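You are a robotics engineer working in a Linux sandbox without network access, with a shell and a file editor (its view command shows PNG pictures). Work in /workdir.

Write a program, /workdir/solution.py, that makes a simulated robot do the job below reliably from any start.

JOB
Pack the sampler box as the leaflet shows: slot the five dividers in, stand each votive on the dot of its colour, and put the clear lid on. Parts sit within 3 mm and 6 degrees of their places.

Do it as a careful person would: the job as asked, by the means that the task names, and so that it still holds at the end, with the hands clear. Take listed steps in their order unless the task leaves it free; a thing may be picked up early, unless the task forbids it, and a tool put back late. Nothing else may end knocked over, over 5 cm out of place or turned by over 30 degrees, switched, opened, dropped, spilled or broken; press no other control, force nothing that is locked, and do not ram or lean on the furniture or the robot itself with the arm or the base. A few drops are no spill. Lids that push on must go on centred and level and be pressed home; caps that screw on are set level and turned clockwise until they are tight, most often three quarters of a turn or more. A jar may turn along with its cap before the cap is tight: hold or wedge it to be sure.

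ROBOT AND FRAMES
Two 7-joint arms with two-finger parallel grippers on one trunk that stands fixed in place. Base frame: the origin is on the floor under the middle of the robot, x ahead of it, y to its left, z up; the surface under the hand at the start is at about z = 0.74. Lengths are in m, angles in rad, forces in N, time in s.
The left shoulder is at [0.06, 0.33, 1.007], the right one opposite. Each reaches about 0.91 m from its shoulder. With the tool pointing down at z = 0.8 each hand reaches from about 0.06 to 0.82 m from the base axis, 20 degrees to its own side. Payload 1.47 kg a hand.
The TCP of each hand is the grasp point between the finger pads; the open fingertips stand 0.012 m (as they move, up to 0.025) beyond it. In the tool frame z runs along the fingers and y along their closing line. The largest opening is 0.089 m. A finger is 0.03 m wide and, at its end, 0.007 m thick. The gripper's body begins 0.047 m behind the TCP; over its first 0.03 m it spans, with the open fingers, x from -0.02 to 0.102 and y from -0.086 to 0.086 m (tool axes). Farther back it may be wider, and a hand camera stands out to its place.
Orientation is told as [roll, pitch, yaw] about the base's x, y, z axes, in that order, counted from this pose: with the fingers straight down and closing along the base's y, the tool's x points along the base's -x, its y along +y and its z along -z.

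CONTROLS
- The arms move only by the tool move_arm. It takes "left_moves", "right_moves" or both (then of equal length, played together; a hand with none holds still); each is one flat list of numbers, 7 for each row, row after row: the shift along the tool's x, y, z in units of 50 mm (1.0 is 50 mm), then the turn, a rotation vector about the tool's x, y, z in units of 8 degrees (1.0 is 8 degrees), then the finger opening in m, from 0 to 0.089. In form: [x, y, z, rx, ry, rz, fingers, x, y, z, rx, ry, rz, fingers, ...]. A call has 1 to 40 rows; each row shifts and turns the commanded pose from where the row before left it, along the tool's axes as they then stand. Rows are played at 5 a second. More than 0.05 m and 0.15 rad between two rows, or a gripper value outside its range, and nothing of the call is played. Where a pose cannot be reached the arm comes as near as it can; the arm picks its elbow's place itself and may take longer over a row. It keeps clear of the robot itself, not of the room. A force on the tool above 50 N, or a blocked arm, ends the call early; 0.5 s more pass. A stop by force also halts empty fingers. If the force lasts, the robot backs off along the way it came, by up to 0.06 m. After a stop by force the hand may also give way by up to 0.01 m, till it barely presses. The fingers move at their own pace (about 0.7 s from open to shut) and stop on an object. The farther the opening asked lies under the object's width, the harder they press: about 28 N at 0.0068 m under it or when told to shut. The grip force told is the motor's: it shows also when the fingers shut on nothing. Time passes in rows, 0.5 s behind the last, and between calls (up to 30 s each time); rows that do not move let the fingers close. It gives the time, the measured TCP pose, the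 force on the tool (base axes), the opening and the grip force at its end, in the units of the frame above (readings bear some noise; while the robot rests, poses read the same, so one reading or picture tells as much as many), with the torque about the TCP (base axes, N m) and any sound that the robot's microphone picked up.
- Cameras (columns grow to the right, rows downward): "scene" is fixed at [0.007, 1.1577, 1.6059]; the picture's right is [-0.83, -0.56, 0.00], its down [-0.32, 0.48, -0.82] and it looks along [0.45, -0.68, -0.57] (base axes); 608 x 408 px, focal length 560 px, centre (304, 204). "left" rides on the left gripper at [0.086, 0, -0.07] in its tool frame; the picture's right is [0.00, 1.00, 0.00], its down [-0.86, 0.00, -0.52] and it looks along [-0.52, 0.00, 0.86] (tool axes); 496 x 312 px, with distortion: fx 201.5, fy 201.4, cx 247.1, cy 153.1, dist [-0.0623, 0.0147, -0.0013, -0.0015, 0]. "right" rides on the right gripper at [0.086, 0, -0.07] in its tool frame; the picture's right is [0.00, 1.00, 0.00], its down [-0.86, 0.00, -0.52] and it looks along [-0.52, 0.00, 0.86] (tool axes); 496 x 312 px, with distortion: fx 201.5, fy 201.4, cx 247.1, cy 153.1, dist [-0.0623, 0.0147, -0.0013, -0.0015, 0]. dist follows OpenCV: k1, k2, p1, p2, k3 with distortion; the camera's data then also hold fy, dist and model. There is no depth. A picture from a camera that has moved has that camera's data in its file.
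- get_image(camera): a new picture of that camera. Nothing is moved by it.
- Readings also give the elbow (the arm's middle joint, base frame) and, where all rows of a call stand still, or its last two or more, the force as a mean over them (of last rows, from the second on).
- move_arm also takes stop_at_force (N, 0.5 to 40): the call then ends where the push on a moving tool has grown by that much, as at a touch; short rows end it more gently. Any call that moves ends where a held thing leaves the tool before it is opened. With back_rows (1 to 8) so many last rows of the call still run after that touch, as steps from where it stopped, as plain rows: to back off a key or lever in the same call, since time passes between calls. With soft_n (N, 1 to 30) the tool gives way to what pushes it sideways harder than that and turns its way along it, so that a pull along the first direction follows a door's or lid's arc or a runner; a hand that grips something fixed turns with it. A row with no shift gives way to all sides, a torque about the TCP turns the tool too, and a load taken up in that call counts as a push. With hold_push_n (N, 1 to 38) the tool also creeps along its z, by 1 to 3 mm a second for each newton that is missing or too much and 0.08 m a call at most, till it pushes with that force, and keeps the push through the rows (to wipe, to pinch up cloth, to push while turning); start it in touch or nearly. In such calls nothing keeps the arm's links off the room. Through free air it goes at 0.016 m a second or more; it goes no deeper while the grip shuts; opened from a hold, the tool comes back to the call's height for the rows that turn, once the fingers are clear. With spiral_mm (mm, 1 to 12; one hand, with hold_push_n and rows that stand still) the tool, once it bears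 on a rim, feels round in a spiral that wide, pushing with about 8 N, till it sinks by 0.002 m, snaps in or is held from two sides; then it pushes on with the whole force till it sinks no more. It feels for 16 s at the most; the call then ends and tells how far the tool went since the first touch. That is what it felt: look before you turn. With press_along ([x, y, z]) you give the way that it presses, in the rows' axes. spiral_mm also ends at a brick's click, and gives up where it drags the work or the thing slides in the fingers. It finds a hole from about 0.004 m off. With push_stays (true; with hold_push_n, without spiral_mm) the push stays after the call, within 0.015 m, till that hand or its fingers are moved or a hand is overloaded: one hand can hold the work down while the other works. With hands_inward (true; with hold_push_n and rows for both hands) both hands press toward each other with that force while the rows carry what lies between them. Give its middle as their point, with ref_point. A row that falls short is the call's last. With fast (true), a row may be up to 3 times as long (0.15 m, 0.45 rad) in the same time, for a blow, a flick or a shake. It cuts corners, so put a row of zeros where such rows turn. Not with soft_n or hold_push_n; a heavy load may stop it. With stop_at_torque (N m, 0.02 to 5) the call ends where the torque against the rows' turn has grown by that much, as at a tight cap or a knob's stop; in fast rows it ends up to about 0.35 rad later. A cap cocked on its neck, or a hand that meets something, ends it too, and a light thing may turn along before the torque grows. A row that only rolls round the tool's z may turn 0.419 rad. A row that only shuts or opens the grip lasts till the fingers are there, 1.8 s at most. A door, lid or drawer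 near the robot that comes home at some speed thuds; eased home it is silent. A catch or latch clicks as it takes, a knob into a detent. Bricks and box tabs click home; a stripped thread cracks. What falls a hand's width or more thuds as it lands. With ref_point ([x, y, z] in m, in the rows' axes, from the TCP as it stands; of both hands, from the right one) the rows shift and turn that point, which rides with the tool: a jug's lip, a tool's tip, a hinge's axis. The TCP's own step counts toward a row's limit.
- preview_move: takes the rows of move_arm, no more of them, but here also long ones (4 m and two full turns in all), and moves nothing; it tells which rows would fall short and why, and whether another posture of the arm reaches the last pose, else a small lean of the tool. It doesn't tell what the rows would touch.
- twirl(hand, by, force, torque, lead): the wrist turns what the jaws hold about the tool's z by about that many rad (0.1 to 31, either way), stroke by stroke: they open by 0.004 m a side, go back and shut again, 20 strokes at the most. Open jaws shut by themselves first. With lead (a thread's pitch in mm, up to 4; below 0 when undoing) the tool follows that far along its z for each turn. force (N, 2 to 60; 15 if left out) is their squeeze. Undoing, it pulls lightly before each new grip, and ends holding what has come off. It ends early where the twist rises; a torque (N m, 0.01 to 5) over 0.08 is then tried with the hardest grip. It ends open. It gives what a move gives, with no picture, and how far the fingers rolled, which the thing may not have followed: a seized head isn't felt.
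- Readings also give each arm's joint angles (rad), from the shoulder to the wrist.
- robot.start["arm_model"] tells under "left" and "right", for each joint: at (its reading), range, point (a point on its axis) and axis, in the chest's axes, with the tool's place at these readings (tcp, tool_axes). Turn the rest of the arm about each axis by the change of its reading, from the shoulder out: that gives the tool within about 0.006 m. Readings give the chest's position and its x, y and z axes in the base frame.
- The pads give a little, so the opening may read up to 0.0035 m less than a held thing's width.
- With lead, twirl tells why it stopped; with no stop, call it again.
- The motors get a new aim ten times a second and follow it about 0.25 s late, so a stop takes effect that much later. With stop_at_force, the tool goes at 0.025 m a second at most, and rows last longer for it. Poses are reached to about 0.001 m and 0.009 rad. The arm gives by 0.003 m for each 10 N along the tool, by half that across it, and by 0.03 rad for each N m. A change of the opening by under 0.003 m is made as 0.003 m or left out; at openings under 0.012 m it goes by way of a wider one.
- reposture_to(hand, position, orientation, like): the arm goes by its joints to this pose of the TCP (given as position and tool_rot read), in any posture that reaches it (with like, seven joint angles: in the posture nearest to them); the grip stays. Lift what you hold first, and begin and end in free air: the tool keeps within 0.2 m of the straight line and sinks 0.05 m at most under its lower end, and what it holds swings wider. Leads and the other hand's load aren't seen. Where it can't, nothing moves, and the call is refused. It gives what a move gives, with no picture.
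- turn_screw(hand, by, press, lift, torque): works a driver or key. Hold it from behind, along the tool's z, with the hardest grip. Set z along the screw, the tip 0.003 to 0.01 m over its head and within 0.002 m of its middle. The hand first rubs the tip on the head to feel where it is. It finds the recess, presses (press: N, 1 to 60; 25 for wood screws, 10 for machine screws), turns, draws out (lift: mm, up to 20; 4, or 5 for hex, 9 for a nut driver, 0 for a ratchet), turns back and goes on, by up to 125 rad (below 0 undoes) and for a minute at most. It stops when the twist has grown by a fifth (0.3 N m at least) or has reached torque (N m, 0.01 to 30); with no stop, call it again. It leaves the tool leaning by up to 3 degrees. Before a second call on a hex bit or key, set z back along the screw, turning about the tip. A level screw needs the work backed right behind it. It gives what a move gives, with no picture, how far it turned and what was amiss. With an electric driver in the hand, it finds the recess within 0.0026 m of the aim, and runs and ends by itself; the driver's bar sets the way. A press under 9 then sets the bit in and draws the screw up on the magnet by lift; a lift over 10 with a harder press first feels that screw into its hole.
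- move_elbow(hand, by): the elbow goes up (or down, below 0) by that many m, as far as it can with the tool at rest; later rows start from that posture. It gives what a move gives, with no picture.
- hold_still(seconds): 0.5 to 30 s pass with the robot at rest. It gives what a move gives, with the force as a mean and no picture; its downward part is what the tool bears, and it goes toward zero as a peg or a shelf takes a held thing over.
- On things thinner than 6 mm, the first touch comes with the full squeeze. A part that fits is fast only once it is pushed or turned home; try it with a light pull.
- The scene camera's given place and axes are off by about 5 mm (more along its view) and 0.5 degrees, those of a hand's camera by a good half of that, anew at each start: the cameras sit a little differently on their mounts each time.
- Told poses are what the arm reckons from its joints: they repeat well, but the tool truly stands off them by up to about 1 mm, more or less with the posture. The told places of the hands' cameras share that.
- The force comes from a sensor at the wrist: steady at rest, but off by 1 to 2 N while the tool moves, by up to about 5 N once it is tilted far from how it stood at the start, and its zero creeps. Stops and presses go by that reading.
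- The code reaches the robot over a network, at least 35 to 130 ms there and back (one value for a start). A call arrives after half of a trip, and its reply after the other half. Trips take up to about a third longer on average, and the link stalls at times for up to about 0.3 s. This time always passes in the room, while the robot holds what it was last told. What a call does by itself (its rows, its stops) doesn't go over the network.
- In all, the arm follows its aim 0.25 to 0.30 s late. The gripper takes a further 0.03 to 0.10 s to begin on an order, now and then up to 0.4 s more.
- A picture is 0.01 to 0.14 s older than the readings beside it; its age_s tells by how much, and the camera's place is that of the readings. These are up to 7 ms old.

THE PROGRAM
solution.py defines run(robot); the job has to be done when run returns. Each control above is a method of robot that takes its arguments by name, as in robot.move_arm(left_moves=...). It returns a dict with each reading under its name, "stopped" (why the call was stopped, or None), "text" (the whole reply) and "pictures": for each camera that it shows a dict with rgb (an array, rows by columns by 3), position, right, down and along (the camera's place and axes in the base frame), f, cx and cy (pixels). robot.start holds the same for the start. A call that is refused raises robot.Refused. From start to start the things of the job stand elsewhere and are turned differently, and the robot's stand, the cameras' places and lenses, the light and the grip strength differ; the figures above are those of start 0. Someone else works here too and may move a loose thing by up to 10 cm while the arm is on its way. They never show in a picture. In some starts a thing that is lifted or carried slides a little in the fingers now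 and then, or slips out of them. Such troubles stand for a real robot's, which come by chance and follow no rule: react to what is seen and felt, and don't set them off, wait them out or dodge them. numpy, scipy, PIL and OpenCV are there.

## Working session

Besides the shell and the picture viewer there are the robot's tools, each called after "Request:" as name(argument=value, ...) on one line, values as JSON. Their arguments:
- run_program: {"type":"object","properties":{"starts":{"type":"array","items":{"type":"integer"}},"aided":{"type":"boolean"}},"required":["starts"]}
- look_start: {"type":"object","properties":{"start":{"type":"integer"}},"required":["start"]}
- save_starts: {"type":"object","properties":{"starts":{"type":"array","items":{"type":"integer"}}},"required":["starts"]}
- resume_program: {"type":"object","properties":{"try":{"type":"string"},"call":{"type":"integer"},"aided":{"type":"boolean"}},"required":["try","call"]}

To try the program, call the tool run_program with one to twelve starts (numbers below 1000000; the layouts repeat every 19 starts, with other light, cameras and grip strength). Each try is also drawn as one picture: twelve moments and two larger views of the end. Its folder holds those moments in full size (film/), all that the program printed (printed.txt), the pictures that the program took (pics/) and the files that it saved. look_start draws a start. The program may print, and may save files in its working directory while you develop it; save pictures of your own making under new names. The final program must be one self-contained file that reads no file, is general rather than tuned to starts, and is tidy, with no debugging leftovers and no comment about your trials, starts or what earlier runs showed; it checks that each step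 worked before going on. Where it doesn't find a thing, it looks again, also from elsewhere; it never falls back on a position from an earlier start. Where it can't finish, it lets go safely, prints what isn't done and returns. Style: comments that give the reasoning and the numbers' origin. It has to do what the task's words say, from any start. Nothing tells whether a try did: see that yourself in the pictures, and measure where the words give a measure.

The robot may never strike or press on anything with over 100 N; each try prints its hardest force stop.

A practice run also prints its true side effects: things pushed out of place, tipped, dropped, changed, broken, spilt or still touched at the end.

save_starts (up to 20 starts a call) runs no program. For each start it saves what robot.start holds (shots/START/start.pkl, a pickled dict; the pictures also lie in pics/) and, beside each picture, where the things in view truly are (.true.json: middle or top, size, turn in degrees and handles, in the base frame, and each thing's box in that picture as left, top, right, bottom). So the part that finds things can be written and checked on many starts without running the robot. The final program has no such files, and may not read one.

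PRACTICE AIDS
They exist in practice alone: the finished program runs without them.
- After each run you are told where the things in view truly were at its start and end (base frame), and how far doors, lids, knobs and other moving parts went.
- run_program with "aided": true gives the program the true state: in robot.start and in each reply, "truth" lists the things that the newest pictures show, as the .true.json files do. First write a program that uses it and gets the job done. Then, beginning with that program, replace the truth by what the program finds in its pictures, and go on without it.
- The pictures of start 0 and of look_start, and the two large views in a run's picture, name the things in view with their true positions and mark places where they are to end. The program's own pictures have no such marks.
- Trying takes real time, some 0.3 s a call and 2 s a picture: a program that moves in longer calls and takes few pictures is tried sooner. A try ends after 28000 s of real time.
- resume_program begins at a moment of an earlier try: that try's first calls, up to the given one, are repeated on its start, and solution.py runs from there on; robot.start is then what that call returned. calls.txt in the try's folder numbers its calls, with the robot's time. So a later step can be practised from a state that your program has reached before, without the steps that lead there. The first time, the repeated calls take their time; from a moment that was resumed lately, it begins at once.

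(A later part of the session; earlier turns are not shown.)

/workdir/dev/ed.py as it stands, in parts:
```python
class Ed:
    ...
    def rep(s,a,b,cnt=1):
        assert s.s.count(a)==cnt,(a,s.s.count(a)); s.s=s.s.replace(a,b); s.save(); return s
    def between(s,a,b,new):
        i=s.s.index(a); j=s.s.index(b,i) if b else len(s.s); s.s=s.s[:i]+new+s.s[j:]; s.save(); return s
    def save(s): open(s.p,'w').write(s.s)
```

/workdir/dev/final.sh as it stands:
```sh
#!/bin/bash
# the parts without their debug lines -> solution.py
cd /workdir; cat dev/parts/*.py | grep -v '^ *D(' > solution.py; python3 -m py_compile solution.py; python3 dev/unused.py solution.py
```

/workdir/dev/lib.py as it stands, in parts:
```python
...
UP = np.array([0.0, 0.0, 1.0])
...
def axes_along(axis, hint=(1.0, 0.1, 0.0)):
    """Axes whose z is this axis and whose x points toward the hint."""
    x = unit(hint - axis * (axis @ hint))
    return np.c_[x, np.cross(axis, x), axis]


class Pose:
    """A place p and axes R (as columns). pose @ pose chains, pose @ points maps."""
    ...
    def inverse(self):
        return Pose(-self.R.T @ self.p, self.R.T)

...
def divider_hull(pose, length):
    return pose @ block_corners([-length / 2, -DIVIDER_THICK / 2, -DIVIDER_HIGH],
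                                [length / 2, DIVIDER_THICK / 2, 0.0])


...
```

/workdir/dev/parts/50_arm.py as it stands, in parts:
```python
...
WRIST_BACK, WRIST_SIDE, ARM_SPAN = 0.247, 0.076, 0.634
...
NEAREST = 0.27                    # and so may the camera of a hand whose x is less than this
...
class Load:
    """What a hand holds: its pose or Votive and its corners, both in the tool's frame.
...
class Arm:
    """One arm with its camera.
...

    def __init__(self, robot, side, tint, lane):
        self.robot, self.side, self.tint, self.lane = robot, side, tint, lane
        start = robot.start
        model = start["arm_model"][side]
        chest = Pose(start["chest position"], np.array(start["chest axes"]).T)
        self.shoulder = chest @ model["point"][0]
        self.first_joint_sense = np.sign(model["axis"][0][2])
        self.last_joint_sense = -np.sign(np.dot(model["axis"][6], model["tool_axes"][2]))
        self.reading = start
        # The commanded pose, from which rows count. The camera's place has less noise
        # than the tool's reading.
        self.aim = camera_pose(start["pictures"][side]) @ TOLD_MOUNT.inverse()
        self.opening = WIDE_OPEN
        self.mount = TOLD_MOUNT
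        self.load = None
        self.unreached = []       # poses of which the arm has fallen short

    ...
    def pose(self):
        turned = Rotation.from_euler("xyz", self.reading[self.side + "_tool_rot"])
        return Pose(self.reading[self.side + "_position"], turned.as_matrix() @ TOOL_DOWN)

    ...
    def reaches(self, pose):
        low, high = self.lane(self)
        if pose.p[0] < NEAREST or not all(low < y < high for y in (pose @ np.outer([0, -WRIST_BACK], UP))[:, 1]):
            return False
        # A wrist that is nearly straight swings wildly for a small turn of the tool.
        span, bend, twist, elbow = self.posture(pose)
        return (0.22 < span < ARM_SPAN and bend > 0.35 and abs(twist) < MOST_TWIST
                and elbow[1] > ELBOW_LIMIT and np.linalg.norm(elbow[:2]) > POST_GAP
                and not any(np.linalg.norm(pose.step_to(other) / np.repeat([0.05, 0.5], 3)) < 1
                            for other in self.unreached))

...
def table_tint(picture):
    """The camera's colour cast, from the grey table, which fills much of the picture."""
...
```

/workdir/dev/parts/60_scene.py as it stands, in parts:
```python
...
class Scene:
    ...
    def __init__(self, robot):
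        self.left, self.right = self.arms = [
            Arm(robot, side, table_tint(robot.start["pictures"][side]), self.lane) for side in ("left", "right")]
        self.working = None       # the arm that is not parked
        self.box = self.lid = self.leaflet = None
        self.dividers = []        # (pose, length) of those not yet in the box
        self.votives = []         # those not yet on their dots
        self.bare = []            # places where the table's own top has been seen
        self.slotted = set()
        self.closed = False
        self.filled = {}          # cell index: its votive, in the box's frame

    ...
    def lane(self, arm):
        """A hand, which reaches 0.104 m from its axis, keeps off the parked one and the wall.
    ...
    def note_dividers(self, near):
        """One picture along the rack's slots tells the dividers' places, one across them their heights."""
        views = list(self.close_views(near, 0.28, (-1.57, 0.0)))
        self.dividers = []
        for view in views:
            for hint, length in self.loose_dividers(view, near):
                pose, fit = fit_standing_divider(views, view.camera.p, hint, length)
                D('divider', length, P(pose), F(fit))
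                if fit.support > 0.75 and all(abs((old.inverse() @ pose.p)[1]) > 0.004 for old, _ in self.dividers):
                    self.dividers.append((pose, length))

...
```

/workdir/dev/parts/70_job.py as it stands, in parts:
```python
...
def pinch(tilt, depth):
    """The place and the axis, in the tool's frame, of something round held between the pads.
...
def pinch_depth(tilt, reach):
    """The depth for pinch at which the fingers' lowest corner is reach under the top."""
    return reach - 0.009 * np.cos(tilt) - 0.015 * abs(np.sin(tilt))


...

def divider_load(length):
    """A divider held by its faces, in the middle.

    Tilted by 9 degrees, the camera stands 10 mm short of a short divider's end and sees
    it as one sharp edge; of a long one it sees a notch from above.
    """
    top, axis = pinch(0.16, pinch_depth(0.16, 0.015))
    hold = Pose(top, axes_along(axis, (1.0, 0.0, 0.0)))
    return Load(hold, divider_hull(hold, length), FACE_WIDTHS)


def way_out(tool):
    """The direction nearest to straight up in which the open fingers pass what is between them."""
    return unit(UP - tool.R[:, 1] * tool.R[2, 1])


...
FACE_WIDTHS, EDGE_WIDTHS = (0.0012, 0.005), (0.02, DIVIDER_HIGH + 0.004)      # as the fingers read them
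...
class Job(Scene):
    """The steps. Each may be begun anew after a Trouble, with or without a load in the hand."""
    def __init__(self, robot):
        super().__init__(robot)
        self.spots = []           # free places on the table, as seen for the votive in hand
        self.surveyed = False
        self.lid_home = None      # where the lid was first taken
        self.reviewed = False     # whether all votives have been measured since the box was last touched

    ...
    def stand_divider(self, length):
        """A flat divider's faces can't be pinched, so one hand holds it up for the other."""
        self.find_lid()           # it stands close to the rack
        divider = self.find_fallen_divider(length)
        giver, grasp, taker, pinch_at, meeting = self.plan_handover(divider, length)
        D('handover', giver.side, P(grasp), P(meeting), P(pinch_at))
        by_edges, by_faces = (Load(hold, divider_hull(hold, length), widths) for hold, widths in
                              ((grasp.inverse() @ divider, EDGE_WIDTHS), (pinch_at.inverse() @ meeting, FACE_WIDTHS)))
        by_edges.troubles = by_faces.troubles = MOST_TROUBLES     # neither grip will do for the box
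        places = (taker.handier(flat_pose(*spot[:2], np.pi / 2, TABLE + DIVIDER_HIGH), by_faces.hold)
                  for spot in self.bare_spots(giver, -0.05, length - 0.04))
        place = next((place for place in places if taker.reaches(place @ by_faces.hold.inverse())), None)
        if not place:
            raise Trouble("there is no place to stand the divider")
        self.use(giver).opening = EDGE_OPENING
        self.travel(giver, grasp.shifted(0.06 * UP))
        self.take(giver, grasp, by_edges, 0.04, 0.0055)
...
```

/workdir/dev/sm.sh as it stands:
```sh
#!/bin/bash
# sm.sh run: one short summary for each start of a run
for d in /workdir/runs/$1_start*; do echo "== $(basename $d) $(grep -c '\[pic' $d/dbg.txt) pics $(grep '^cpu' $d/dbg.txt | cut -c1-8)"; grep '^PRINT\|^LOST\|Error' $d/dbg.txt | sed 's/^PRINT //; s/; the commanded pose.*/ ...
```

```bash
cd /workdir/dev; python3 - <<'E'
from ed import Ed
Ed('50_arm.py').rep("""        low, high = self.lane(self)
        if pose.p[0] < NEAREST or not all(low < y < high for y in (pose @ np.outer([0, -WRIST_BACK], UP))[:, 1]):
""","""        low, high = self.lane(self)
        if pose.p[0] < NEAREST or not all(low < point[1] < high for point in (pose.p, pose @ (-WRIST_BACK * UP))):
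""")
Ed('50_arm.py').rep("""        low, high = self.lane(self)
        if pose.p[0] < NEAREST or not all(low < point[1] < high for point in (pose.p, pose @ (-WRIST_BACK * UP))):
""","""        low, high = self.lane(self)
        hand = (pose.p, pose @ (-WRIST_BACK * UP))
        if pose.p[0] < NEAREST or not all(low < point[1] < high for point in hand):
""")
Ed('60_scene.py').rep("""        self.left, self.right = self.arms = [
            Arm(robot, side, table_tint(robot.start["pictures"][side]), self.lane) for side in ("left", "right")]
""","""        self.left, self.right = self.arms = [Arm(robot, side, self.lane) for side in ("left", "right")]
""")
Ed('50_arm.py').rep("""    def __init__(self, robot, side, tint, lane):
        self.robot, self.side, self.tint, self.lane = robot, side, tint, lane
        start = robot.start
""","""    def __init__(self, robot, side, lane):
        self.robot, self.side, self.lane = robot, side, lane
        start = robot.start
        self.tint = table_tint(start["pictures"][side])
""")
Ed('60_scene.py').rep("""                if fit.support > 0.75 and all(abs((old.inverse() @ pose.p)[1]) > 0.004 for old, _ in self.dividers):
""","""                known = any(abs((old.inverse() @ pose.p)[1]) < 0.004 for old, _ in self.dividers)
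                if fit.support > 0.75 and not known:
""")
Ed('70_job.py').rep("""        by_edges, by_faces = (Load(hold, divider_hull(hold, length), widths) for hold, widths in
                              ((grasp.inverse() @ divider, EDGE_WIDTHS), (pinch_at.inverse() @ meeting, FACE_WIDTHS)))
""","""        by_edges = divider_load(length, grasp.inverse() @ divider, EDGE_WIDTHS)
        by_faces = divider_load(length, pinch_at.inverse() @ meeting)
""")
Ed('70_job.py').between('def divider_load(length):','def way_out(tool):','''def divider_hold():
    """A divider held by its faces, in the middle.

    Tilted by 9 degrees, the camera stands 10 mm short of a short divider's end and sees
    it as one sharp edge; of a long one it sees a notch from above.
    """
    top, axis = pinch(0.16, pinch_depth(0.16, 0.015))
    return Pose(top, axes_along(axis, (1.0, 0.0, 0.0)))


def divider_load(length, hold, widths=FACE_WIDTHS):
    return Load(hold, divider_hull(hold, length), widths)


''')
E
cat ed.py; sed -n 1,62p parts/70_job.py; grep -n "divider_load\|Arm(" parts/*.py *.py | grep -v "^lib"
```

```text
class Ed:
    def __init__(s,p): s.p='/workdir/dev/parts/'+p if '/' not in p else p; s.s=open(s.p).read()
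    def rep(s,a,b,cnt=1):
        assert s.s.count(a)==cnt,(a,s.s.count(a)); s.s=s.s.replace(a,b); s.save(); return s
    def between(s,a,b,new):
        i=s.s.index(a); j=s.s.index(b,i) if b else len(s.s); s.s=s.s[:i]+new+s.s[j:]; s.save(); return s
    def save(s): open(s.p,'w').write(s.s)
# ------------------------------------------------------------------------- the job
def pinch(tilt, depth):
    """The place and the axis, in the tool's frame, of something round held between the pads.

    The pads' middle lies on the axis, depth under the top. The thing is tilted about
    the closing line; above 0 the camera is on the upper side.
    """
    axis = np.array([np.sin(tilt), 0.0, -np.cos(tilt)])
    return PADS + depth * axis, axis


def pinch_depth(tilt, reach):
    """The depth for pinch at which the fingers' lowest corner is reach under the top."""
    return reach - 0.009 * np.cos(tilt) - 0.015 * abs(np.sin(tilt))


def votive_hold(colour, tilt, depth, beyond=0.0):
    """A pinched votive in the tool's frame, its axis this far beyond the pads' middle."""
    top, axis = pinch(tilt, depth)
    return Votive(colour, top - axis * VOTIVE_HIGH / 2 + beyond * unit(UP - axis * axis[2]), axis)


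def divider_hold():
    """A divider held by its faces, in the middle.

    Tilted by 9 degrees, the camera stands 10 mm short of a short divider's end and sees
    it as one sharp edge; of a long one it sees a notch from above.
    """
    top, axis = pinch(0.16, pinch_depth(0.16, 0.015))
    return Pose(top, axes_along(axis, (1.0, 0.0, 0.0)))


def divider_load(length, hold, widths=FACE_WIDTHS):
    return Load(hold, divider_hull(hold, length), widths)


def way_out(tool):
    """The direction nearest to straight up in which the open fingers pass what is between them."""
    return unit(UP - tool.R[:, 1] * tool.R[2, 1])


# A packed votive stands 22 mm above the dividers, so the fingers may cover 17 mm of it.
BOX_REACH = 0.017
# Between packed votives the fingers have room to open by 3 mm a side only.
NARROW, ROOMY = 2 * VOTIVE_RADIUS + 0.006, 2 * VOTIVE_RADIUS + 0.012
# A toppled votive is held 5 mm nearer to the tips, which keeps leaning fingers off the table.
TIP_HOLD = 0.005
EDGE_OPENING = DIVIDER_HIGH + 0.008        # for taking a fallen divider by its edges
FACE_WIDTHS, EDGE_WIDTHS = (0.0012, 0.005), (0.02, DIVIDER_HIGH + 0.004)      # as the fingers read them
MEETING = (0.42, 0.0, 0.90)       # where the hands meet: between the arms, over the bare table
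HELD_DIVIDER = [0.001, 0.0003, 1e-6, 0.003, 0.01]         # its play between the pads: y, z, three turns
SLOTTED_DIVIDER = [0.001, 0.0004, 0.002, 1e-6, 0.02, 0.003]       # and in its grooves: x as well
MOST_TRIES = 12                   # for one step; a toppled votive takes three without any trouble
MOST_TROUBLES = 3                 # with one grip
LEAST_GAP = 0.0018                # the arm reaches a pose to about 1 mm

# The giver's pose at the fallen divider; the taker's and the divider's where the hands meet.
Handover = collections.namedtuple("Handover", "giver grasp taker pinch_at meeting")


class Job(Scene):
    """The steps. Each may be begun anew after a Trouble, with or without a load in the hand."""
parts/60_scene.py:15:        self.left, self.right = self.arms = [Arm(robot, side, self.lane) for side in ("left", "right")]
parts/70_job.py:33:def divider_load(length, hold, widths=FACE_WIDTHS):
parts/70_job.py:126:        load = divider_load(length)
parts/70_job.py:150:        along, hold = divider.R[:, 0], divider_load(length).hold
parts/70_job.py:178:        by_edges = divider_load(length, grasp.inverse() @ divider, EDGE_WIDTHS)
parts/70_job.py:179:        by_faces = divider_load(length, pinch_at.inverse() @ meeting)
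exp1.py:2:    L,A=[Arm(robot,s,table_tint(robot.start['pictures'][s])) for s in ('left','right')]
exp2.py:2:    L,A=[Arm(robot,s,table_tint(robot.start['pictures'][s])) for s in ('left','right')]
exp3.py:2:    L,A=[Arm(robot,s,table_tint(robot.start['pictures'][s])) for s in ('left','right')]
```

```bash
cd /workdir/dev; python3 - <<'E'
from ed import Ed
e=Ed('70_job.py')
s=e.s
i=s.index('# A packed votive stands 22 mm'); j=s.index('class Job(Scene):')
block=s[i:j]
s=s[:i]+s[j:]
k=s.index('def pinch(tilt')
s=s[:k]+block+s[k:]
e.s=s; e.save()
e.rep("load = divider_load(length)\n","load = divider_load(length, divider_hold())\n")
e.rep("divider.R[:, 0], divider_load(length).hold","divider.R[:, 0], divider_hold()")
E
cat fake.py; ./final.sh; ./build.sh dev/dbg.py; sed -n 1,30p parts/70_job.py
```

```text
from t3 import *
class FakeRobot:
    def __init__(s,n=0):
        s.start=pickle.load(open(sorted(glob.glob('/workdir/shots/*/start.pkl'))[n],'rb'))
def job(n=0):
    j=Job(FakeRobot(n))
    for a in j.arms: a.aim=j.parking(a)
    return j
# ------------------------------------------------------------------------- the job
# A packed votive stands 22 mm above the dividers, so the fingers may cover 17 mm of it.
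BOX_REACH = 0.017
# Between packed votives the fingers have room to open by 3 mm a side only.
NARROW, ROOMY = 2 * VOTIVE_RADIUS + 0.006, 2 * VOTIVE_RADIUS + 0.012
# A toppled votive is held 5 mm nearer to the tips, which keeps leaning fingers off the table.
TIP_HOLD = 0.005
EDGE_OPENING = DIVIDER_HIGH + 0.008        # for taking a fallen divider by its edges
FACE_WIDTHS, EDGE_WIDTHS = (0.0012, 0.005), (0.02, DIVIDER_HIGH + 0.004)      # as the fingers read them
MEETING = (0.42, 0.0, 0.90)       # where the hands meet: between the arms, over the bare table
HELD_DIVIDER = [0.001, 0.0003, 1e-6, 0.003, 0.01]         # its play between the pads: y, z, three turns
SLOTTED_DIVIDER = [0.001, 0.0004, 0.002, 1e-6, 0.02, 0.003]       # and in its grooves: x as well
MOST_TRIES = 12                   # for one step; a toppled votive takes three without any trouble
MOST_TROUBLES = 3                 # with one grip
LEAST_GAP = 0.0018                # the arm reaches a pose to about 1 mm

# The giver's pose at the fallen divider; the taker's and the divider's where the hands meet.
Handover = collections.namedtuple("Handover", "giver grasp taker pinch_at meeting")


def pinch(tilt, depth):
    """The place and the axis, in the tool's frame, of something round held between the pads.

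    The pads' middle lies on the axis, depth under the top. The thing is tilted about
    the closing line; above 0 the camera is on the upper side.
    """
    axis = np.array([np.sin(tilt), 0.0, -np.cos(tilt)])
    return PADS + depth * axis, axis
```

Request:
run_program(starts=[104,109,34,62,114,115,116,117], aided=true)

```text
start 104: the program ran to its end; ended at 792 s after 391 calls; force stops 0; side effects: none; picture: runs/034_start104/film.png
truly, at the start (base frame, m): sampler box middle [0.58, -0.055, 0.757], turned 163.0 degrees; long divider middle [0.62, -0.364, 0.762], turned -102.0 degrees; long divider middle [0.589, -0.357, 0.762], turned -102.0 degrees; short divider middle [0.559, -0.351, 0.762], turned -102.0 degrees; short divider middle [0.529, -0.344, 0.762], turned -102.0 degrees; short divider middle [0.498, -0.338, 0.762], turned -102.0 degrees; votive middle [0.576, 0.27, 0.773], turned -90.0 degrees; votive middle [0.697, 0.348, 0.765], turned 74.0 degrees; votive middle [0.509, 0.203, 0.773], turned -90.0 degrees; votive middle [0.643, 0.27, 0.773], turned -90.0 degrees; votive middle [0.71, 0.136, 0.773], turned -90.0 degrees; votive middle [0.576, 0.203, 0.773], turned -90.0 degrees; votive middle [0.857, 0.299, 0.765], turned 168.0 degrees; votive middle [0.509, 0.136, 0.773], turned -90.0 degrees; votive middle [0.643, 0.203, 0.773], turned -90.0 degrees; votive middle [0.509, 0.27, 0.773], turned -90.0 degrees
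truly, at the end (base frame, m): sampler box middle [0.581, -0.055, 0.757], turned 163.0 degrees; long divider middle [0.573, -0.08, 0.761], turned -16.0 degrees; long divider middle [0.588, -0.03, 0.761], turned -16.0 degrees; short divider middle [0.531, -0.041, 0.761], turned 73.0 degrees; short divider middle [0.581, -0.055, 0.761], turned 73.0 degrees; short divider middle [0.631, -0.07, 0.761], turned 74.0 degrees; votive middle [0.521, 0.017, 0.772], turned -112.0 degrees; votive middle [0.592, -0.113, 0.772], turned 98.0 degrees; votive middle [0.62, -0.013, 0.772], turned -96.0 degrees; votive middle [0.492, -0.084, 0.772], turned -147.0 degrees; votive middle [0.656, -0.078, 0.772], turned -129.0 degrees; votive middle [0.607, -0.063, 0.772], turned -45.0 degrees; votive middle [0.556, -0.048, 0.772], turned 159.0 degrees; votive middle [0.506, -0.034, 0.772], turned -129.0 degrees; votive middle [0.671, -0.028, 0.772], turned -94.0 degrees; votive middle [0.541, -0.098, 0.772], turned -54.0 degrees
The box is packed and closed.

start 109: the program ran to its end; ended at 923 s after 472 calls; force stops 0; side effects: none; picture: runs/034_start109/film.png
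truly, at the start (base frame, m): sampler box middle [0.612, -0.098, 0.757], turned -81.0 degrees; long divider middle [0.719, -0.373, 0.762], turned -90.0 degrees; long divider middle [0.688, -0.373, 0.762], turned -90.0 degrees; short divider middle [0.657, -0.373, 0.762], turned -90.0 degrees; short divider middle [0.626, -0.373, 0.762], turned -90.0 degrees; short divider middle [0.595, -0.373, 0.762], turned -90.0 degrees; votive middle [0.676, 0.22, 0.773], turned -90.0 degrees; votive middle [0.904, 0.276, 0.765], turned 71.0 degrees; votive middle [0.609, 0.153, 0.773], turned -90.0 degrees; votive middle [0.743, 0.22, 0.773], turned -90.0 degrees; votive middle [0.76, 0.059, 0.773], turned 158.0 degrees; votive middle [0.676, 0.153, 0.773], turned -90.0 degrees; votive middle [0.654, 0.34, 0.765], turned 9.0 degrees; votive middle [0.609, 0.086, 0.773], turned -90.0 degrees; votive middle [0.743, 0.153, 0.773], turned -90.0 degrees; votive middle [0.609, 0.22, 0.773], turned -90.0 degrees
truly, at the end (base frame, m): sampler box middle [0.611, -0.099, 0.757], turned -82.0 degrees; long divider middle [0.585, -0.102, 0.761], turned 98.0 degrees; long divider middle [0.637, -0.095, 0.761], turned 98.0 degrees; short divider middle [0.603, -0.047, 0.761], turned 8.0 degrees; short divider middle [0.611, -0.099, 0.761], turned 8.0 degrees; short divider middle [0.618, -0.15, 0.761], turned 9.0 degrees; votive middle [0.572, -0.184, 0.772], turned -82.0 degrees; votive middle [0.564, -0.133, 0.772], turned 65.0 degrees; votive middle [0.667, -0.118, 0.772], turned -102.0 degrees; votive middle [0.673, -0.168, 0.772], turned -147.0 degrees; votive middle [0.6, -0.023, 0.772], turned 143.0 degrees; votive middle [0.615, -0.125, 0.772], turned -115.0 degrees; votive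 middle [0.607, -0.074, 0.772], turned -27.0 degrees; votive middle [0.621, -0.176, 0.772], turned -107.0 degrees; votive middle [0.548, -0.031, 0.772], turned -98.0 degrees; votive middle [0.557, -0.083, 0.772], turned -114.0 degrees
The box is packed and closed.

start 34: the program ran to its end; ended at 825 s after 407 calls; force stops 0; side effects: none; picture: runs/034_start34/film.png
truly, at the start (base frame, m): sampler box middle [0.552, -0.137, 0.757], turned 177.0 degrees; long divider middle [0.669, -0.423, 0.762], turned -90.0 degrees; long divider middle [0.638, -0.423, 0.762], turned -90.0 degrees; short divider middle [0.607, -0.423, 0.762], turned -90.0 degrees; short divider middle [0.576, -0.423, 0.762], turned -90.0 degrees; short divider middle [0.545, -0.423, 0.762], turned -90.0 degrees; votive middle [0.626, 0.17, 0.773], turned -90.0 degrees; votive middle [0.693, 0.036, 0.773], turned -90.0 degrees; votive middle [0.559, 0.103, 0.773], turned -90.0 degrees; votive middle [0.693, 0.17, 0.773], turned -90.0 degrees; votive middle [0.76, 0.057, 0.773], turned 54.0 degrees; votive middle [0.626, 0.103, 0.773], turned -90.0 degrees; votive middle [0.666, 0.29, 0.765], turned 32.0 degrees; votive middle [0.559, 0.036, 0.773], turned -90.0 degrees; votive middle [0.693, 0.103, 0.773], turned -90.0 degrees; votive middle [0.559, 0.17, 0.773], turned -90.0 degrees
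truly, at the end (base frame, m): sampler box middle [0.553, -0.136, 0.757], turned 177.0 degrees; long divider middle [0.552, -0.162, 0.761], turned -3.0 degrees; long divider middle [0.555, -0.11, 0.761], turned -3.0 degrees; short divider middle [0.501, -0.133, 0.761], turned -93.0 degrees; short divider middle [0.553, -0.136, 0.761], turned -93.0 degrees; short divider middle [0.605, -0.139, 0.761], turned -93.0 degrees; votive middle [0.478, -0.08, 0.772], turned -120.0 degrees; votive middle [0.531, -0.083, 0.772], turned -75.0 degrees; votive middle [0.582, -0.085, 0.772], turned -114.0 degrees; votive middle [0.472, -0.183, 0.772], turned -33.0 degrees; votive middle [0.474, -0.132, 0.772], turned 118.0 degrees; votive middle [0.579, -0.138, 0.772], turned -22.0 degrees; votive middle [0.526, -0.134, 0.772], turned 78.0 degrees; votive middle [0.631, -0.141, 0.772], turned -117.0 degrees; votive middle [0.633, -0.088, 0.772], turned -105.0 degrees; votive middle [0.524, -0.186, 0.772], turned -90.0 degrees
stand votive 6 (white) on its dot: the fingers did not find the part
The box is packed and closed.

start 62: the program ran to its end; ended at 886 s after 433 calls; force stops 0; side effects: none; picture: runs/034_start62/film.png
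truly, at the start (base frame, m): sampler box middle [0.546, 0.108, 0.757], turned 94.0 degrees; long divider middle [0.669, -0.173, 0.762], turned -90.0 degrees; long divider middle [0.638, -0.173, 0.762], turned -90.0 degrees; short divider middle [0.607, -0.173, 0.762], turned -90.0 degrees; short divider middle [0.576, -0.173, 0.762], turned -90.0 degrees; short divider middle [0.545, -0.173, 0.762], turned -90.0 degrees; votive middle [0.627, 0.42, 0.773], turned -90.0 degrees; votive middle [0.694, 0.286, 0.773], turned -90.0 degrees; votive middle [0.56, 0.353, 0.773], turned -90.0 degrees; votive middle [0.694, 0.42, 0.773], turned -90.0 degrees; votive middle [0.818, 0.275, 0.768], turned 21.0 degrees; votive middle [0.627, 0.353, 0.773], turned -90.0 degrees; votive middle [0.78, 0.525, 0.765], turned 152.0 degrees; votive middle [0.56, 0.286, 0.773], turned -90.0 degrees; votive middle [0.694, 0.353, 0.773], turned -90.0 degrees; votive middle [0.56, 0.42, 0.773], turned -90.0 degrees
truly, at the end (base frame, m): sampler box middle [0.546, 0.108, 0.757], turned 94.0 degrees; long divider middle [0.521, 0.106, 0.761], turned 94.0 degrees; long divider middle [0.572, 0.11, 0.761], turned 94.0 degrees; short divider middle [0.543, 0.16, 0.761], turned 4.0 degrees; short divider middle [0.547, 0.108, 0.761], turned 4.0 degrees; short divider middle [0.551, 0.056, 0.761], turned 4.0 degrees; votive middle [0.593, 0.189, 0.772], turned -150.0 degrees; votive middle [0.497, 0.078, 0.772], turned -123.0 degrees; votive middle [0.599, 0.086, 0.772], turned -141.0 degrees; votive middle [0.49, 0.182, 0.772], turned -135.0 degrees; votive middle [0.542, 0.186, 0.772], turned 136.0 degrees; votive middle [0.548, 0.083, 0.772], turned -42.0 degrees; votive middle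 [0.545, 0.133, 0.772], turned -125.0 degrees; votive middle [0.553, 0.031, 0.772], turned -114.0 degrees; votive middle [0.604, 0.034, 0.772], turned -120.0 degrees; votive middle [0.494, 0.129, 0.772], turned -141.0 degrees
The box is packed and closed.

start 114: the program ran to its end; ended at 871 s after 437 calls; force stops 0; side effects: none; picture: runs/034_start114/film.png
truly, at the start (base frame, m): sampler box middle [0.575, 0.094, 0.757], turned -83.0 degrees; long divider middle [0.619, -0.173, 0.762], turned -90.0 degrees; long divider middle [0.588, -0.173, 0.762], turned -90.0 degrees; short divider middle [0.557, -0.173, 0.762], turned -90.0 degrees; short divider middle [0.526, -0.173, 0.762], turned -90.0 degrees; short divider middle [0.495, -0.173, 0.762], turned -90.0 degrees; votive middle [0.577, 0.42, 0.773], turned -90.0 degrees; votive middle [0.644, 0.286, 0.773], turned -90.0 degrees; votive middle [0.51, 0.353, 0.773], turned -90.0 degrees; votive middle [0.644, 0.42, 0.773], turned -90.0 degrees; votive middle [0.742, 0.265, 0.773], turned -10.0 degrees; votive middle [0.577, 0.353, 0.773], turned -90.0 degrees; votive middle [0.806, 0.451, 0.765], turned 96.0 degrees; votive middle [0.51, 0.286, 0.773], turned -90.0 degrees; votive middle [0.644, 0.353, 0.773], turned -90.0 degrees; votive middle [0.51, 0.42, 0.773], turned -90.0 degrees
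truly, at the end (base frame, m): sampler box middle [0.574, 0.094, 0.757], turned -84.0 degrees; long divider middle [0.548, 0.091, 0.761], turned 97.0 degrees; long divider middle [0.6, 0.097, 0.761], turned 97.0 degrees; short divider middle [0.567, 0.146, 0.761], turned 6.0 degrees; short divider middle [0.574, 0.094, 0.761], turned 7.0 degrees; short divider middle [0.58, 0.043, 0.761], turned -174.0 degrees; votive middle [0.531, 0.009, 0.772], turned -120.0 degrees; votive middle [0.622, 0.125, 0.772], turned -129.0 degrees; votive middle [0.629, 0.073, 0.772], turned -135.0 degrees; votive middle [0.513, 0.164, 0.772], turned -138.0 degrees; votive middle [0.565, 0.17, 0.772], turned -43.0 degrees; votive middle [0.577, 0.068, 0.772], turned -133.0 degrees; votive middle [0.571, 0.119, 0.772], turned 44.0 degrees; votive middle [0.582, 0.016, 0.772], turned -105.0 degrees; votive middle [0.635, 0.022, 0.772], turned -121.0 degrees; votive middle [0.518, 0.114, 0.772], turned -51.0 degrees
stand votive 9 (red) on its dot: the fingers did not find the part
The box is packed and closed.

start 115: the program ran to its end; ended at 1027 s after 506 calls; force stops 0; side effects: none; picture: runs/034_start115/film.png
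truly, at the start (base frame, m): sampler box middle [0.512, -0.029, 0.757], turned -89.0 degrees; long divider middle [0.62, -0.321, 0.762], turned -92.0 degrees; long divider middle [0.589, -0.32, 0.762], turned -92.0 degrees; short divider middle [0.558, -0.319, 0.762], turned -92.0 degrees; short divider middle [0.527, -0.318, 0.762], turned -92.0 degrees; short divider middle [0.496, -0.317, 0.762], turned -92.0 degrees; votive middle [0.576, 0.27, 0.773], turned -90.0 degrees; votive middle [0.643, 0.136, 0.773], turned -90.0 degrees; votive middle [0.509, 0.203, 0.773], turned -90.0 degrees; votive middle [0.643, 0.27, 0.773], turned -90.0 degrees; votive middle [0.728, 0.161, 0.773], turned 20.0 degrees; votive middle [0.576, 0.203, 0.773], turned -90.0 degrees; votive middle [0.704, 0.367, 0.765], turned -161.0 degrees; votive middle [0.509, 0.136, 0.773], turned -90.0 degrees; votive middle [0.643, 0.203, 0.773], turned -90.0 degrees; votive middle [0.509, 0.27, 0.773], turned -90.0 degrees
truly, at the end (base frame, m): sampler box middle [0.512, -0.028, 0.757], turned -89.0 degrees; long divider middle [0.486, -0.029, 0.761], turned 91.0 degrees; long divider middle [0.538, -0.028, 0.761], turned 91.0 degrees; short divider middle [0.51, 0.024, 0.761], turned 1.0 degrees; short divider middle [0.511, -0.028, 0.761], turned 1.0 degrees; short divider middle [0.512, -0.08, 0.761], turned 1.0 degrees; votive middle [0.562, 0.05, 0.772], turned -131.0 degrees; votive middle [0.46, -0.057, 0.772], turned -117.0 degrees; votive middle [0.563, -0.053, 0.772], turned -161.0 degrees; votive middle [0.457, 0.048, 0.772], turned -132.0 degrees; votive middle [0.51, 0.049, 0.772], turned -8.0 degrees; votive middle [0.512, -0.054, 0.772], turned 158.0 degrees; votive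 middle [0.512, -0.003, 0.772], turned 154.0 degrees; votive middle [0.513, -0.106, 0.772], turned -105.0 degrees; votive middle [0.565, -0.106, 0.772], turned -105.0 degrees; votive middle [0.459, -0.004, 0.772], turned -21.0 degrees
stand votive 2 (green) on its dot: the fingers did not find the part
The box is packed and closed.

start 116: the program ran to its end; ended at 914 s after 439 calls; force stops 0; side effects: none; picture: runs/034_start116/film.png
truly, at the start (base frame, m): sampler box middle [0.586, -0.048, 0.757], turned 175.0 degrees; long divider middle [0.669, -0.323, 0.762], turned -90.0 degrees; long divider middle [0.638, -0.323, 0.762], turned -90.0 degrees; short divider middle [0.607, -0.323, 0.762], turned -90.0 degrees; short divider middle [0.576, -0.323, 0.762], turned -90.0 degrees; short divider middle [0.545, -0.323, 0.762], turned -90.0 degrees; votive middle [0.627, 0.27, 0.773], turned -90.0 degrees; votive middle [0.819, 0.199, 0.769], turned -85.0 degrees; votive middle [0.56, 0.203, 0.773], turned -90.0 degrees; votive middle [0.694, 0.27, 0.773], turned -90.0 degrees; votive middle [0.776, 0.125, 0.773], turned 42.0 degrees; votive middle [0.627, 0.203, 0.773], turned -90.0 degrees; votive middle [0.779, 0.263, 0.773], turned 100.0 degrees; votive middle [0.56, 0.136, 0.773], turned -90.0 degrees; votive middle [0.694, 0.203, 0.773], turned -90.0 degrees; votive middle [0.56, 0.27, 0.773], turned -90.0 degrees
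truly, at the end (base frame, m): sampler box middle [0.586, -0.047, 0.757], turned 175.0 degrees; long divider middle [0.584, -0.073, 0.761], turned -5.0 degrees; long divider middle [0.588, -0.021, 0.761], turned -5.0 degrees; short divider middle [0.534, -0.043, 0.761], turned 85.0 degrees; short divider middle [0.586, -0.047, 0.761], turned 85.0 degrees; short divider middle [0.638, -0.052, 0.761], turned 85.0 degrees; votive middle [0.512, 0.01, 0.772], turned -102.0 degrees; votive middle [0.608, -0.101, 0.772], turned -88.0 degrees; votive middle [0.616, 0.002, 0.772], turned -102.0 degrees; votive middle [0.504, -0.093, 0.772], turned -135.0 degrees; votive middle [0.663, -0.056, 0.772], turned -2.0 degrees; votive middle [0.612, -0.05, 0.772], turned -129.0 degrees; votive middle [0.56, -0.046, 0.772], turned 148.0 degrees; votive middle [0.508, -0.041, 0.772], turned -120.0 degrees; votive middle [0.668, -0.002, 0.772], turned -105.0 degrees; votive middle [0.555, -0.097, 0.772], turned -42.0 degrees
The box is packed and closed.

start 117: the program ran to its end; ended at 813 s after 403 calls; force stops 0; side effects: none; picture: runs/034_start117/film.png
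truly, at the start (base frame, m): sampler box middle [0.525, -0.091, 0.757], turned -88.0 degrees; long divider middle [0.619, -0.373, 0.762], turned -90.0 degrees; long divider middle [0.588, -0.373, 0.762], turned -90.0 degrees; short divider middle [0.557, -0.373, 0.762], turned -90.0 degrees; short divider middle [0.526, -0.373, 0.762], turned -90.0 degrees; short divider middle [0.495, -0.373, 0.762], turned -90.0 degrees; votive middle [0.576, 0.22, 0.773], turned -90.0 degrees; votive middle [0.648, 0.066, 0.773], turned -55.0 degrees; votive middle [0.509, 0.153, 0.773], turned -90.0 degrees; votive middle [0.643, 0.22, 0.773], turned -90.0 degrees; votive middle [0.71, 0.086, 0.773], turned -90.0 degrees; votive middle [0.576, 0.153, 0.773], turned -90.0 degrees; votive middle [0.585, 0.334, 0.765], turned 142.0 degrees; votive middle [0.509, 0.086, 0.773], turned -90.0 degrees; votive middle [0.643, 0.153, 0.773], turned -90.0 degrees; votive middle [0.509, 0.22, 0.773], turned -90.0 degrees
truly, at the end (base frame, m): sampler box middle [0.525, -0.092, 0.757], turned -88.0 degrees; long divider middle [0.499, -0.093, 0.761], turned -88.0 degrees; long divider middle [0.551, -0.091, 0.761], turned -88.0 degrees; short divider middle [0.527, -0.144, 0.761], turned 2.0 degrees; short divider middle [0.523, -0.04, 0.761], turned 2.0 degrees; short divider middle [0.525, -0.092, 0.761], turned 2.0 degrees; votive middle [0.477, -0.172, 0.772], turned -99.0 degrees; votive middle [0.577, -0.066, 0.772], turned -82.0 degrees; votive middle [0.578, -0.116, 0.772], turned -111.0 degrees; votive middle [0.471, -0.017, 0.772], turned -122.0 degrees; votive middle [0.523, -0.015, 0.772], turned -111.0 degrees; votive middle [0.526, -0.119, 0.772], turned -114.0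 degrees; votive middle [0.525, -0.066, 0.772], turned 98.0 degrees; votive middle [0.529, -0.169, 0.772], turned -96.0 degrees; votive middle [0.58, -0.169, 0.772], turned -147.0 degrees; votive middle [0.473, -0.068, 0.772], turned -32.0 degrees
The box is packed and closed.
```

View /workdir/runs/034_start109/film.png

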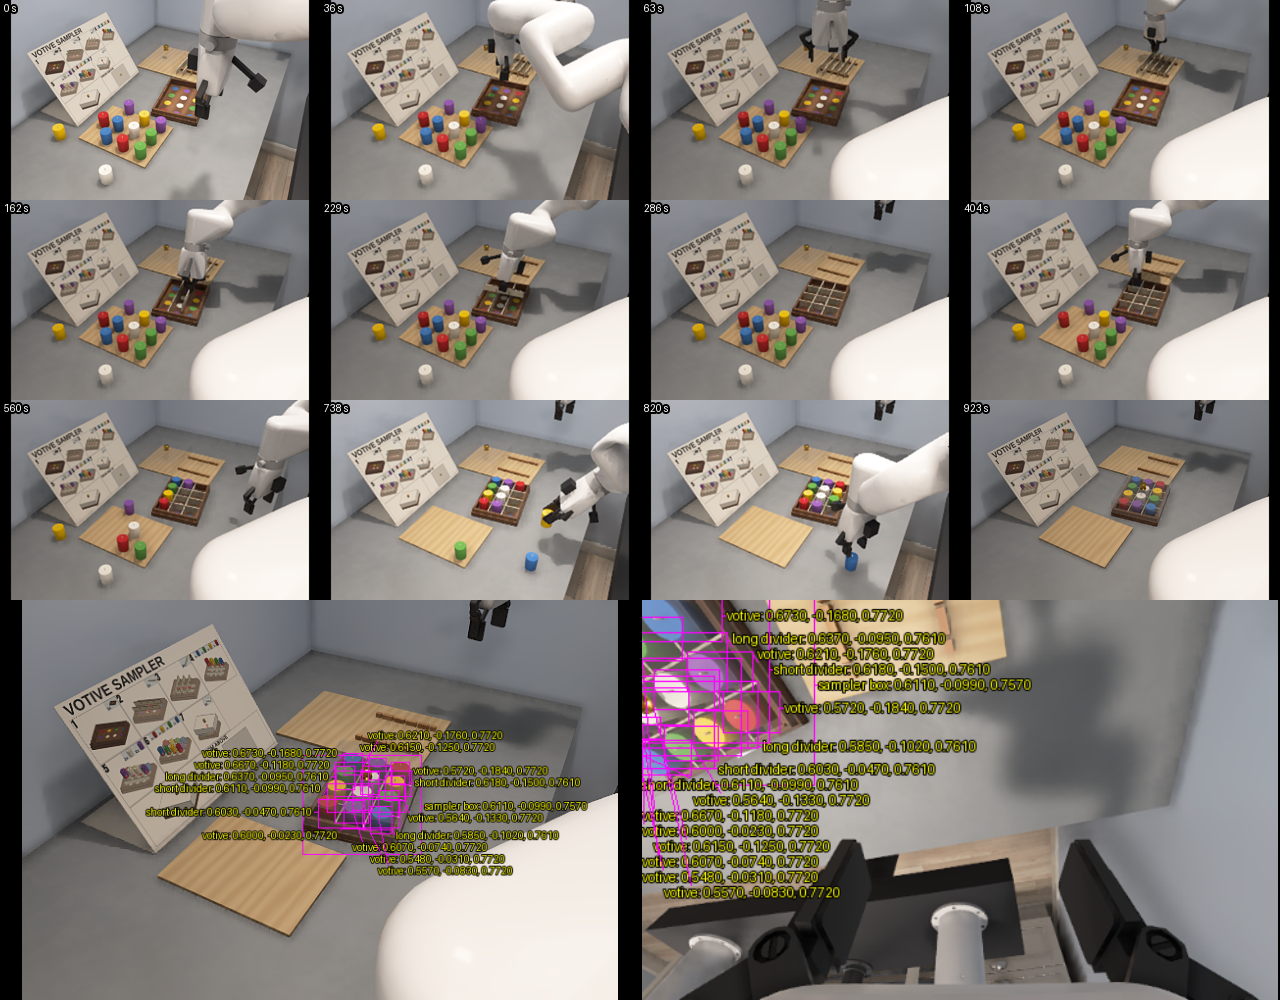

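```bash
cd /workdir/dev; ./sm.sh 034; cat parts/20_view.py
```

```text
== 034_start104 112 pics cpu 65.8
  The box is packed and closed.
== 034_start109 138 pics cpu 78.7
  The box is packed and closed.
== 034_start114 126 pics cpu 87.3
  stand votive 9 (red) on its dot: the fingers did not find the part
  The box is packed and closed.
== 034_start115 141 pics cpu 124.
  stand votive 2 (green) on its dot: the fingers did not find the part
  The box is packed and closed.
== 034_start116 122 pics cpu 85.7
  The box is packed and closed.
== 034_start117 119 pics cpu 79.6
  The box is packed and closed.
== 034_start34 116 pics cpu 68.8
  stand votive 6 (white) on its dot: the fingers did not find the part
  The box is packed and closed.
== 034_start62 124 pics cpu 87.6
  The box is packed and closed.
# ------------------------------------------------------------------------ pictures
# Hue (degrees) and least saturation of each paint once the table is made grey. The
# pale boards reach hue 43 at saturation 0.47, and a blue wall reaches saturation 0.3.
PAINTS = {"red": (-18, 10, 0.45), "yellow": (41, 70, 0.50), "green": (72, 160, 0.28),
          "blue": (200, 238, 0.38), "purple": (250, 315, 0.24)}


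def camera_pose(picture):
    axes = np.array([picture["right"], picture["down"], picture["along"]], float).T
    return Pose(picture["position"], Rotation.from_matrix(axes).as_matrix())


class View:
    """One picture of a hand camera, with what is needed to measure in it.

    haze is the share of white that the clear lid adds to what is seen through it.
    """

    def __init__(self, picture, tool, mount, opening, tint, haze=0.0):
        self.rgb = np.asarray(picture["rgb"], np.float32)
        self.tool, self.camera = tool, tool @ mount
        self.focal = np.array([picture["f"], picture.get("fy", picture["f"])])
        self.centre = np.array([picture["cx"], picture["cy"]])
        self.dist = np.array(picture.get("dist", np.zeros(5)), float)
        self.size = np.array(self.rgb.shape[1::-1])
        self.clear = np.ones(self.rgb.shape[:2], np.float32)
        self.clear[-22:] = 0          # the gripper's housing shows along the lower edge
        self.clear = self.without([tool @ block_corners(*block) for block in finger_blocks(opening)]).clear
        balanced = cv2.GaussianBlur(self.rgb, (0, 0), 0.8) / np.float32(tint * 255)
        self.balanced = np.maximum(balanced - np.float32(haze), 0.01) / np.float32(1 - haze)
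        hue, self.saturation, self.value = cv2.split(
            cv2.cvtColor(self.balanced, cv2.COLOR_RGB2HSV))
        self.hue = (hue + 40) % 360 - 40
        # Where a thing's colour is known, deep shade and glare may take much of it away.
        self.masks, self.lax_masks = self.colour_masks(1.0), self.colour_masks(0.6)

    def without(self, hulls):
        """This view with the convex things with these corner points masked out."""
        hidden = np.zeros(self.clear.shape, np.uint8)
        for corners in hulls:
            if np.min((corners - self.camera.p) @ self.camera.R[:, 2]) > 0.005:
                outline = cv2.convexHull(np.round(self.project(corners)).astype(np.int32))
                cv2.fillConvexPoly(hidden, outline, 1)
        view = copy.copy(self)
        view.clear = self.clear * (1 - cv2.dilate(hidden, np.ones((5, 5), np.uint8)))
        return view

    def colour_masks(self, strictness):
        hue, saturation, value = self.hue, self.saturation, self.value / strictness ** 2
        masks = {name: (hue > low) & (hue < high) & (saturation > least * strictness) & (value > 0.2)
                 for name, (low, high, least) in PAINTS.items()}
        # White wax takes on some tan from the boards, so this mask is wide and holds
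        # the table as well: white things are told by their edges and their brightness.
        masks["white"] = (saturation < 0.24) & (value > 0.4)
        least = self.balanced.min(2)
        around = cv2.medianBlur(np.uint8(np.clip(least[::4, ::4], 0, 1) * 255), 31) / np.float32(255)
        masks["bright"] = masks["white"] & (least > 1.12 * cv2.resize(around, least.shape[::-1]))
        masks["brown"] = (hue > 6) & (hue < 31) & (saturation > 0.2)
        masks["brass"] = (hue > 33) & (hue < 60) & (saturation > 0.56)
        return {name: mask.astype(np.float32) for name, mask in masks.items()}

    def distortion(self, x, y):
        k1, k2, p1, p2, k3 = self.dist
        r2 = x * x + y * y
        return (1 + r2 * (k1 + r2 * (k2 + r2 * k3)),
                2 * p1 * x * y + p2 * (r2 + 2 * x * x), p1 * (r2 + 2 * y * y) + 2 * p2 * x * y)

    def project(self, points):
        q = (np.asarray(points, float) - self.camera.p) @ self.camera.R
        depth = np.maximum(q[..., 2], 1e-3)
        x, y = np.clip(q[..., 0] / depth, -2, 2), np.clip(q[..., 1] / depth, -2, 2)
        gain, dx, dy = self.distortion(x, y)
        return np.stack([x * gain + dx, y * gain + dy], -1) * self.focal + self.centre

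    def rays(self, pixels):
        seen = (np.asarray(pixels, float) - self.centre) / self.focal
        x, y = seen[..., 0], seen[..., 1]
        for _ in range(8):
            gain, dx, dy = self.distortion(x, y)
            x, y = (seen[..., 0] - dx) / gain, (seen[..., 1] - dy) / gain
        return unit(np.stack([x, y, np.ones_like(x)], -1) @ self.camera.R.T)

    def on_level(self, pixels, z):
        rays = self.rays(pixels)
        return self.camera.p + rays * ((z - self.camera.p[2]) / np.minimum(rays[..., 2:], -1e-3))

    def sample(self, image, pixels, how=cv2.INTER_LINEAR):
        """The image at these pixels (an array of any shape); 0 outside of it."""
        pixels = np.asarray(pixels, np.float32)
        flat = pixels.reshape(-1, pixels.shape[-2], 2)
        values = cv2.remap(image, flat, None, how, borderMode=cv2.BORDER_CONSTANT)
        return values.reshape(pixels.shape[:-1] + image.shape[2:])

    def sees(self, pixels):
        inside = np.all((pixels > 3) & (pixels < self.size - 4), axis=-1)
        return inside & (self.sample(self.clear, pixels) > 0.99)


class Chart:
    """A level grid over part of the table, onto which pictures are rectified."""

    def __init__(self, low, high, step):
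        self.low, self.step = np.array(low[:2], float), step
        self.xy = np.stack(np.meshgrid(np.arange(low[0], high[0], step),
                                       np.arange(low[1], high[1], step), indexing="ij"), -1)

    def points(self, z):
        return np.dstack([self.xy, np.full(self.xy.shape[:2], z)])

    def holds(self, point):
        """Whether a votive at this point would lie wholly on the chart."""
        return np.all((point[:2] > self.low + 0.03) & (point[:2] < self.xy[-1, -1] - 0.03))

    def shifted(self, image, by):
        """The image's value at each grid point plus by."""
        move = np.float32([[1, 0, by[1] / self.step], [0, 1, by[0] / self.step]])
        return cv2.warpAffine(image, move, image.shape[1::-1],
                              flags=cv2.INTER_LINEAR | cv2.WARP_INVERSE_MAP)


# -------------------------------------------------------------------- edge fitting
class Edges:
    """Points on a model's edges, the edges' directions, and a way out of the thing.

    inside names the mask that must hold just within the edge; with brighter, the
    inside must be the lighter side; shown leaves out points that are hidden. A faint
    edge is straight, brighter, and shows only in the mean of many points.
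    """

    def __init__(self, points, along, outward, inside=None, brighter=False, shown=True, faint=False):
        self.points = np.asarray(points, float)
        self.along = np.broadcast_to(along, self.points.shape)
        self.outward = np.broadcast_to(outward, self.points.shape)
        self.inside, self.brighter, self.shown, self.faint = inside, brighter or faint, shown, faint


def find_edges(view, edges, reach):
    """Search across each model point, up to reach pixels, for the strongest edge.

    Gives the pixels found, the normals, which points are in view and which were found.
    """
    pixels = view.project(edges.points)
    normal = unit(view.project(edges.points + 1e-4 * edges.along) - pixels)[:, ::-1] * [1, -1]
    outward = view.project(edges.points + 1e-4 * edges.outward) - pixels
    normal *= np.where(np.sum(normal * outward, 1) < 0, -1, 1)[:, None]
    step, pad = 0.25, 8
    offsets = np.arange(-round(reach / step) - pad, round(reach / step) + pad + 1) * step
    across = pixels[:, None] + offsets[:, None] * normal[:, None]
    slope = ndimage.gaussian_filter1d(view.sample(view.rgb, across, cv2.INTER_CUBIC),
                                      0.7 / step, axis=1, order=1) / step
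    # Blue tells white card from tan wood best.
    strength = -1.5 * slope[..., 2] if edges.brighter else np.linalg.norm(slope, axis=2)
    # Picture grain gives slopes of up to 3 grey levels a pixel.
    least, most = (1.2, 4) if edges.faint else (4, 40)
    if edges.faint:
        strength = ndimage.uniform_filter1d(np.clip(strength, -12, 12), 11, axis=0)
    peak = (strength >= np.roll(strength, 1, 1)) & (strength > np.roll(strength, -1, 1))
    peak &= np.abs(offsets) <= reach
    if edges.inside:
        within = view.sample(view.lax_masks[edges.inside], across - 2.5 * normal[:, None])
        peak &= within > 0.4
    # Of two edges the nearer wins, unless the other is much the stronger.
    merit = np.where(peak, np.minimum(strength, most) / (1 + (offsets / reach) ** 2), 0)
    best = np.clip(merit.argmax(1), 1, len(offsets) - 2)
    before, top, after = (strength[np.arange(len(best)), best + k] for k in (-1, 0, 1))
    fine = np.clip(0.5 * (before - after) / np.minimum(before - 2 * top + after, -1e-6), -1, 1)
    found = pixels + (offsets[best] + fine * step)[:, None] * normal
    in_view = view.sees(pixels) & edges.shown
    return found, normal, in_view, in_view & (merit.max(1) > 0) & (top > least) & view.sees(found)


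def rectangle_edges(pose, half, count, **kind):
    """The sides of a rectangle round the pose's origin, in its xy plane."""
    edges = []
    for axis, sign in itertools.product((0, 1), (-1, 1)):
        out, along = sign * np.eye(3)[axis], np.eye(3)[1 - axis]
        middle, span = out * half[axis], along * (half[1 - axis] - 0.004)
        edges.append(Edges(pose @ line_points(middle - span, middle + span, count),
                           pose.R @ along, pose.R @ out, **kind))
    return edges


def cone_edges(view, foot, top, foot_radius, top_radius, inside=None):
    """A blunt cone's outline: two tangents, and of each end's rim the arc that joins them."""
    middle, axis, height = (foot + top) / 2, unit(top - foot), np.linalg.norm(top - foot)
    to_eye = view.camera.p - middle
    axes = axes_along(axis, to_eye)
    radius_at_eye = line_between(foot_radius, top_radius, 0.5 + to_eye @ axis / height)
    touch = np.clip(radius_at_eye / (to_eye @ axes[:, 0]), -1, 1)   # cosine of the tangents' place
    circle = ring(28)
    outward = circle @ axes.T
    edges = []
    for end, centre, radius in ((-1, foot, foot_radius), (1, top, top_radius)):
        face_shows = end * (to_eye @ axis) > height / 2
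        points = centre - end * BEVEL * axis + (radius - BEVEL * (end > 0)) * outward
        edges.append(Edges(points, np.cross(axis, outward), unit(points - middle), inside,
                           shown=circle[:, 0] <= touch if face_shows else circle[:, 0] > touch))
    for side in (-1, 1):
        out = axes @ [touch, side * np.sqrt(1 - touch ** 2), 0]
        edges.append(Edges(line_points(foot + foot_radius * out, top + top_radius * out, 8),
                           axis, out, inside, shown=abs(touch) < 0.6))
    return edges


class Fit:
    """Fit the numbers x of model(x, view), a list of Edges, to some views.

    spread tells how far each number may lie from its first guess. Afterwards support
    is the share of the visible model points that lie on an edge, and count their number.
    """

    def __init__(self, views, model, guess, spread, reaches=(6, 4, 2.5, 2)):
        guess, spread = np.array(guess, float), np.array(spread, float)
        self.x = guess.copy()
        for reach in reaches:
            matches = [[np.concatenate(part) for part in
                        zip(*(find_edges(view, edges, reach) for edges in model(self.x, view)))]
                       for view in views]

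            def misfit(x):
                parts = []
                for view, (found, normal, _, good) in zip(views, matches):
                    points = np.concatenate([edges.points for edges in model(x, view)])
                    parts.append(np.sum((view.project(points) - found) * normal, 1)[good])
                return np.concatenate(parts)

            error = misfit(self.x)
            slopes = np.stack([(misfit(self.x + step) - error) / 1e-5
                               for step in 1e-5 * np.eye(len(guess))], 1)
            change = np.zeros(len(guess))
            for width in np.geomspace(reach, 0.2 * reach, 6):
                # Cauchy weights; an edge is good to about a third of a pixel.
                weight = 9 / (1 + ((error + slopes @ change) / width) ** 2) ** 2
                normal_matrix = slopes.T @ (slopes * weight[:, None]) + np.diag(spread ** -2)
                change = np.linalg.solve(normal_matrix, (guess - self.x) / spread ** 2
                                         - slopes.T @ (weight * error))
            self.x = self.x + change
        self.count = int(np.sum(np.abs(misfit(self.x)) < 0.8))
        self.support = self.count / max(sum(match[2].sum() for match in matches), 1)
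```

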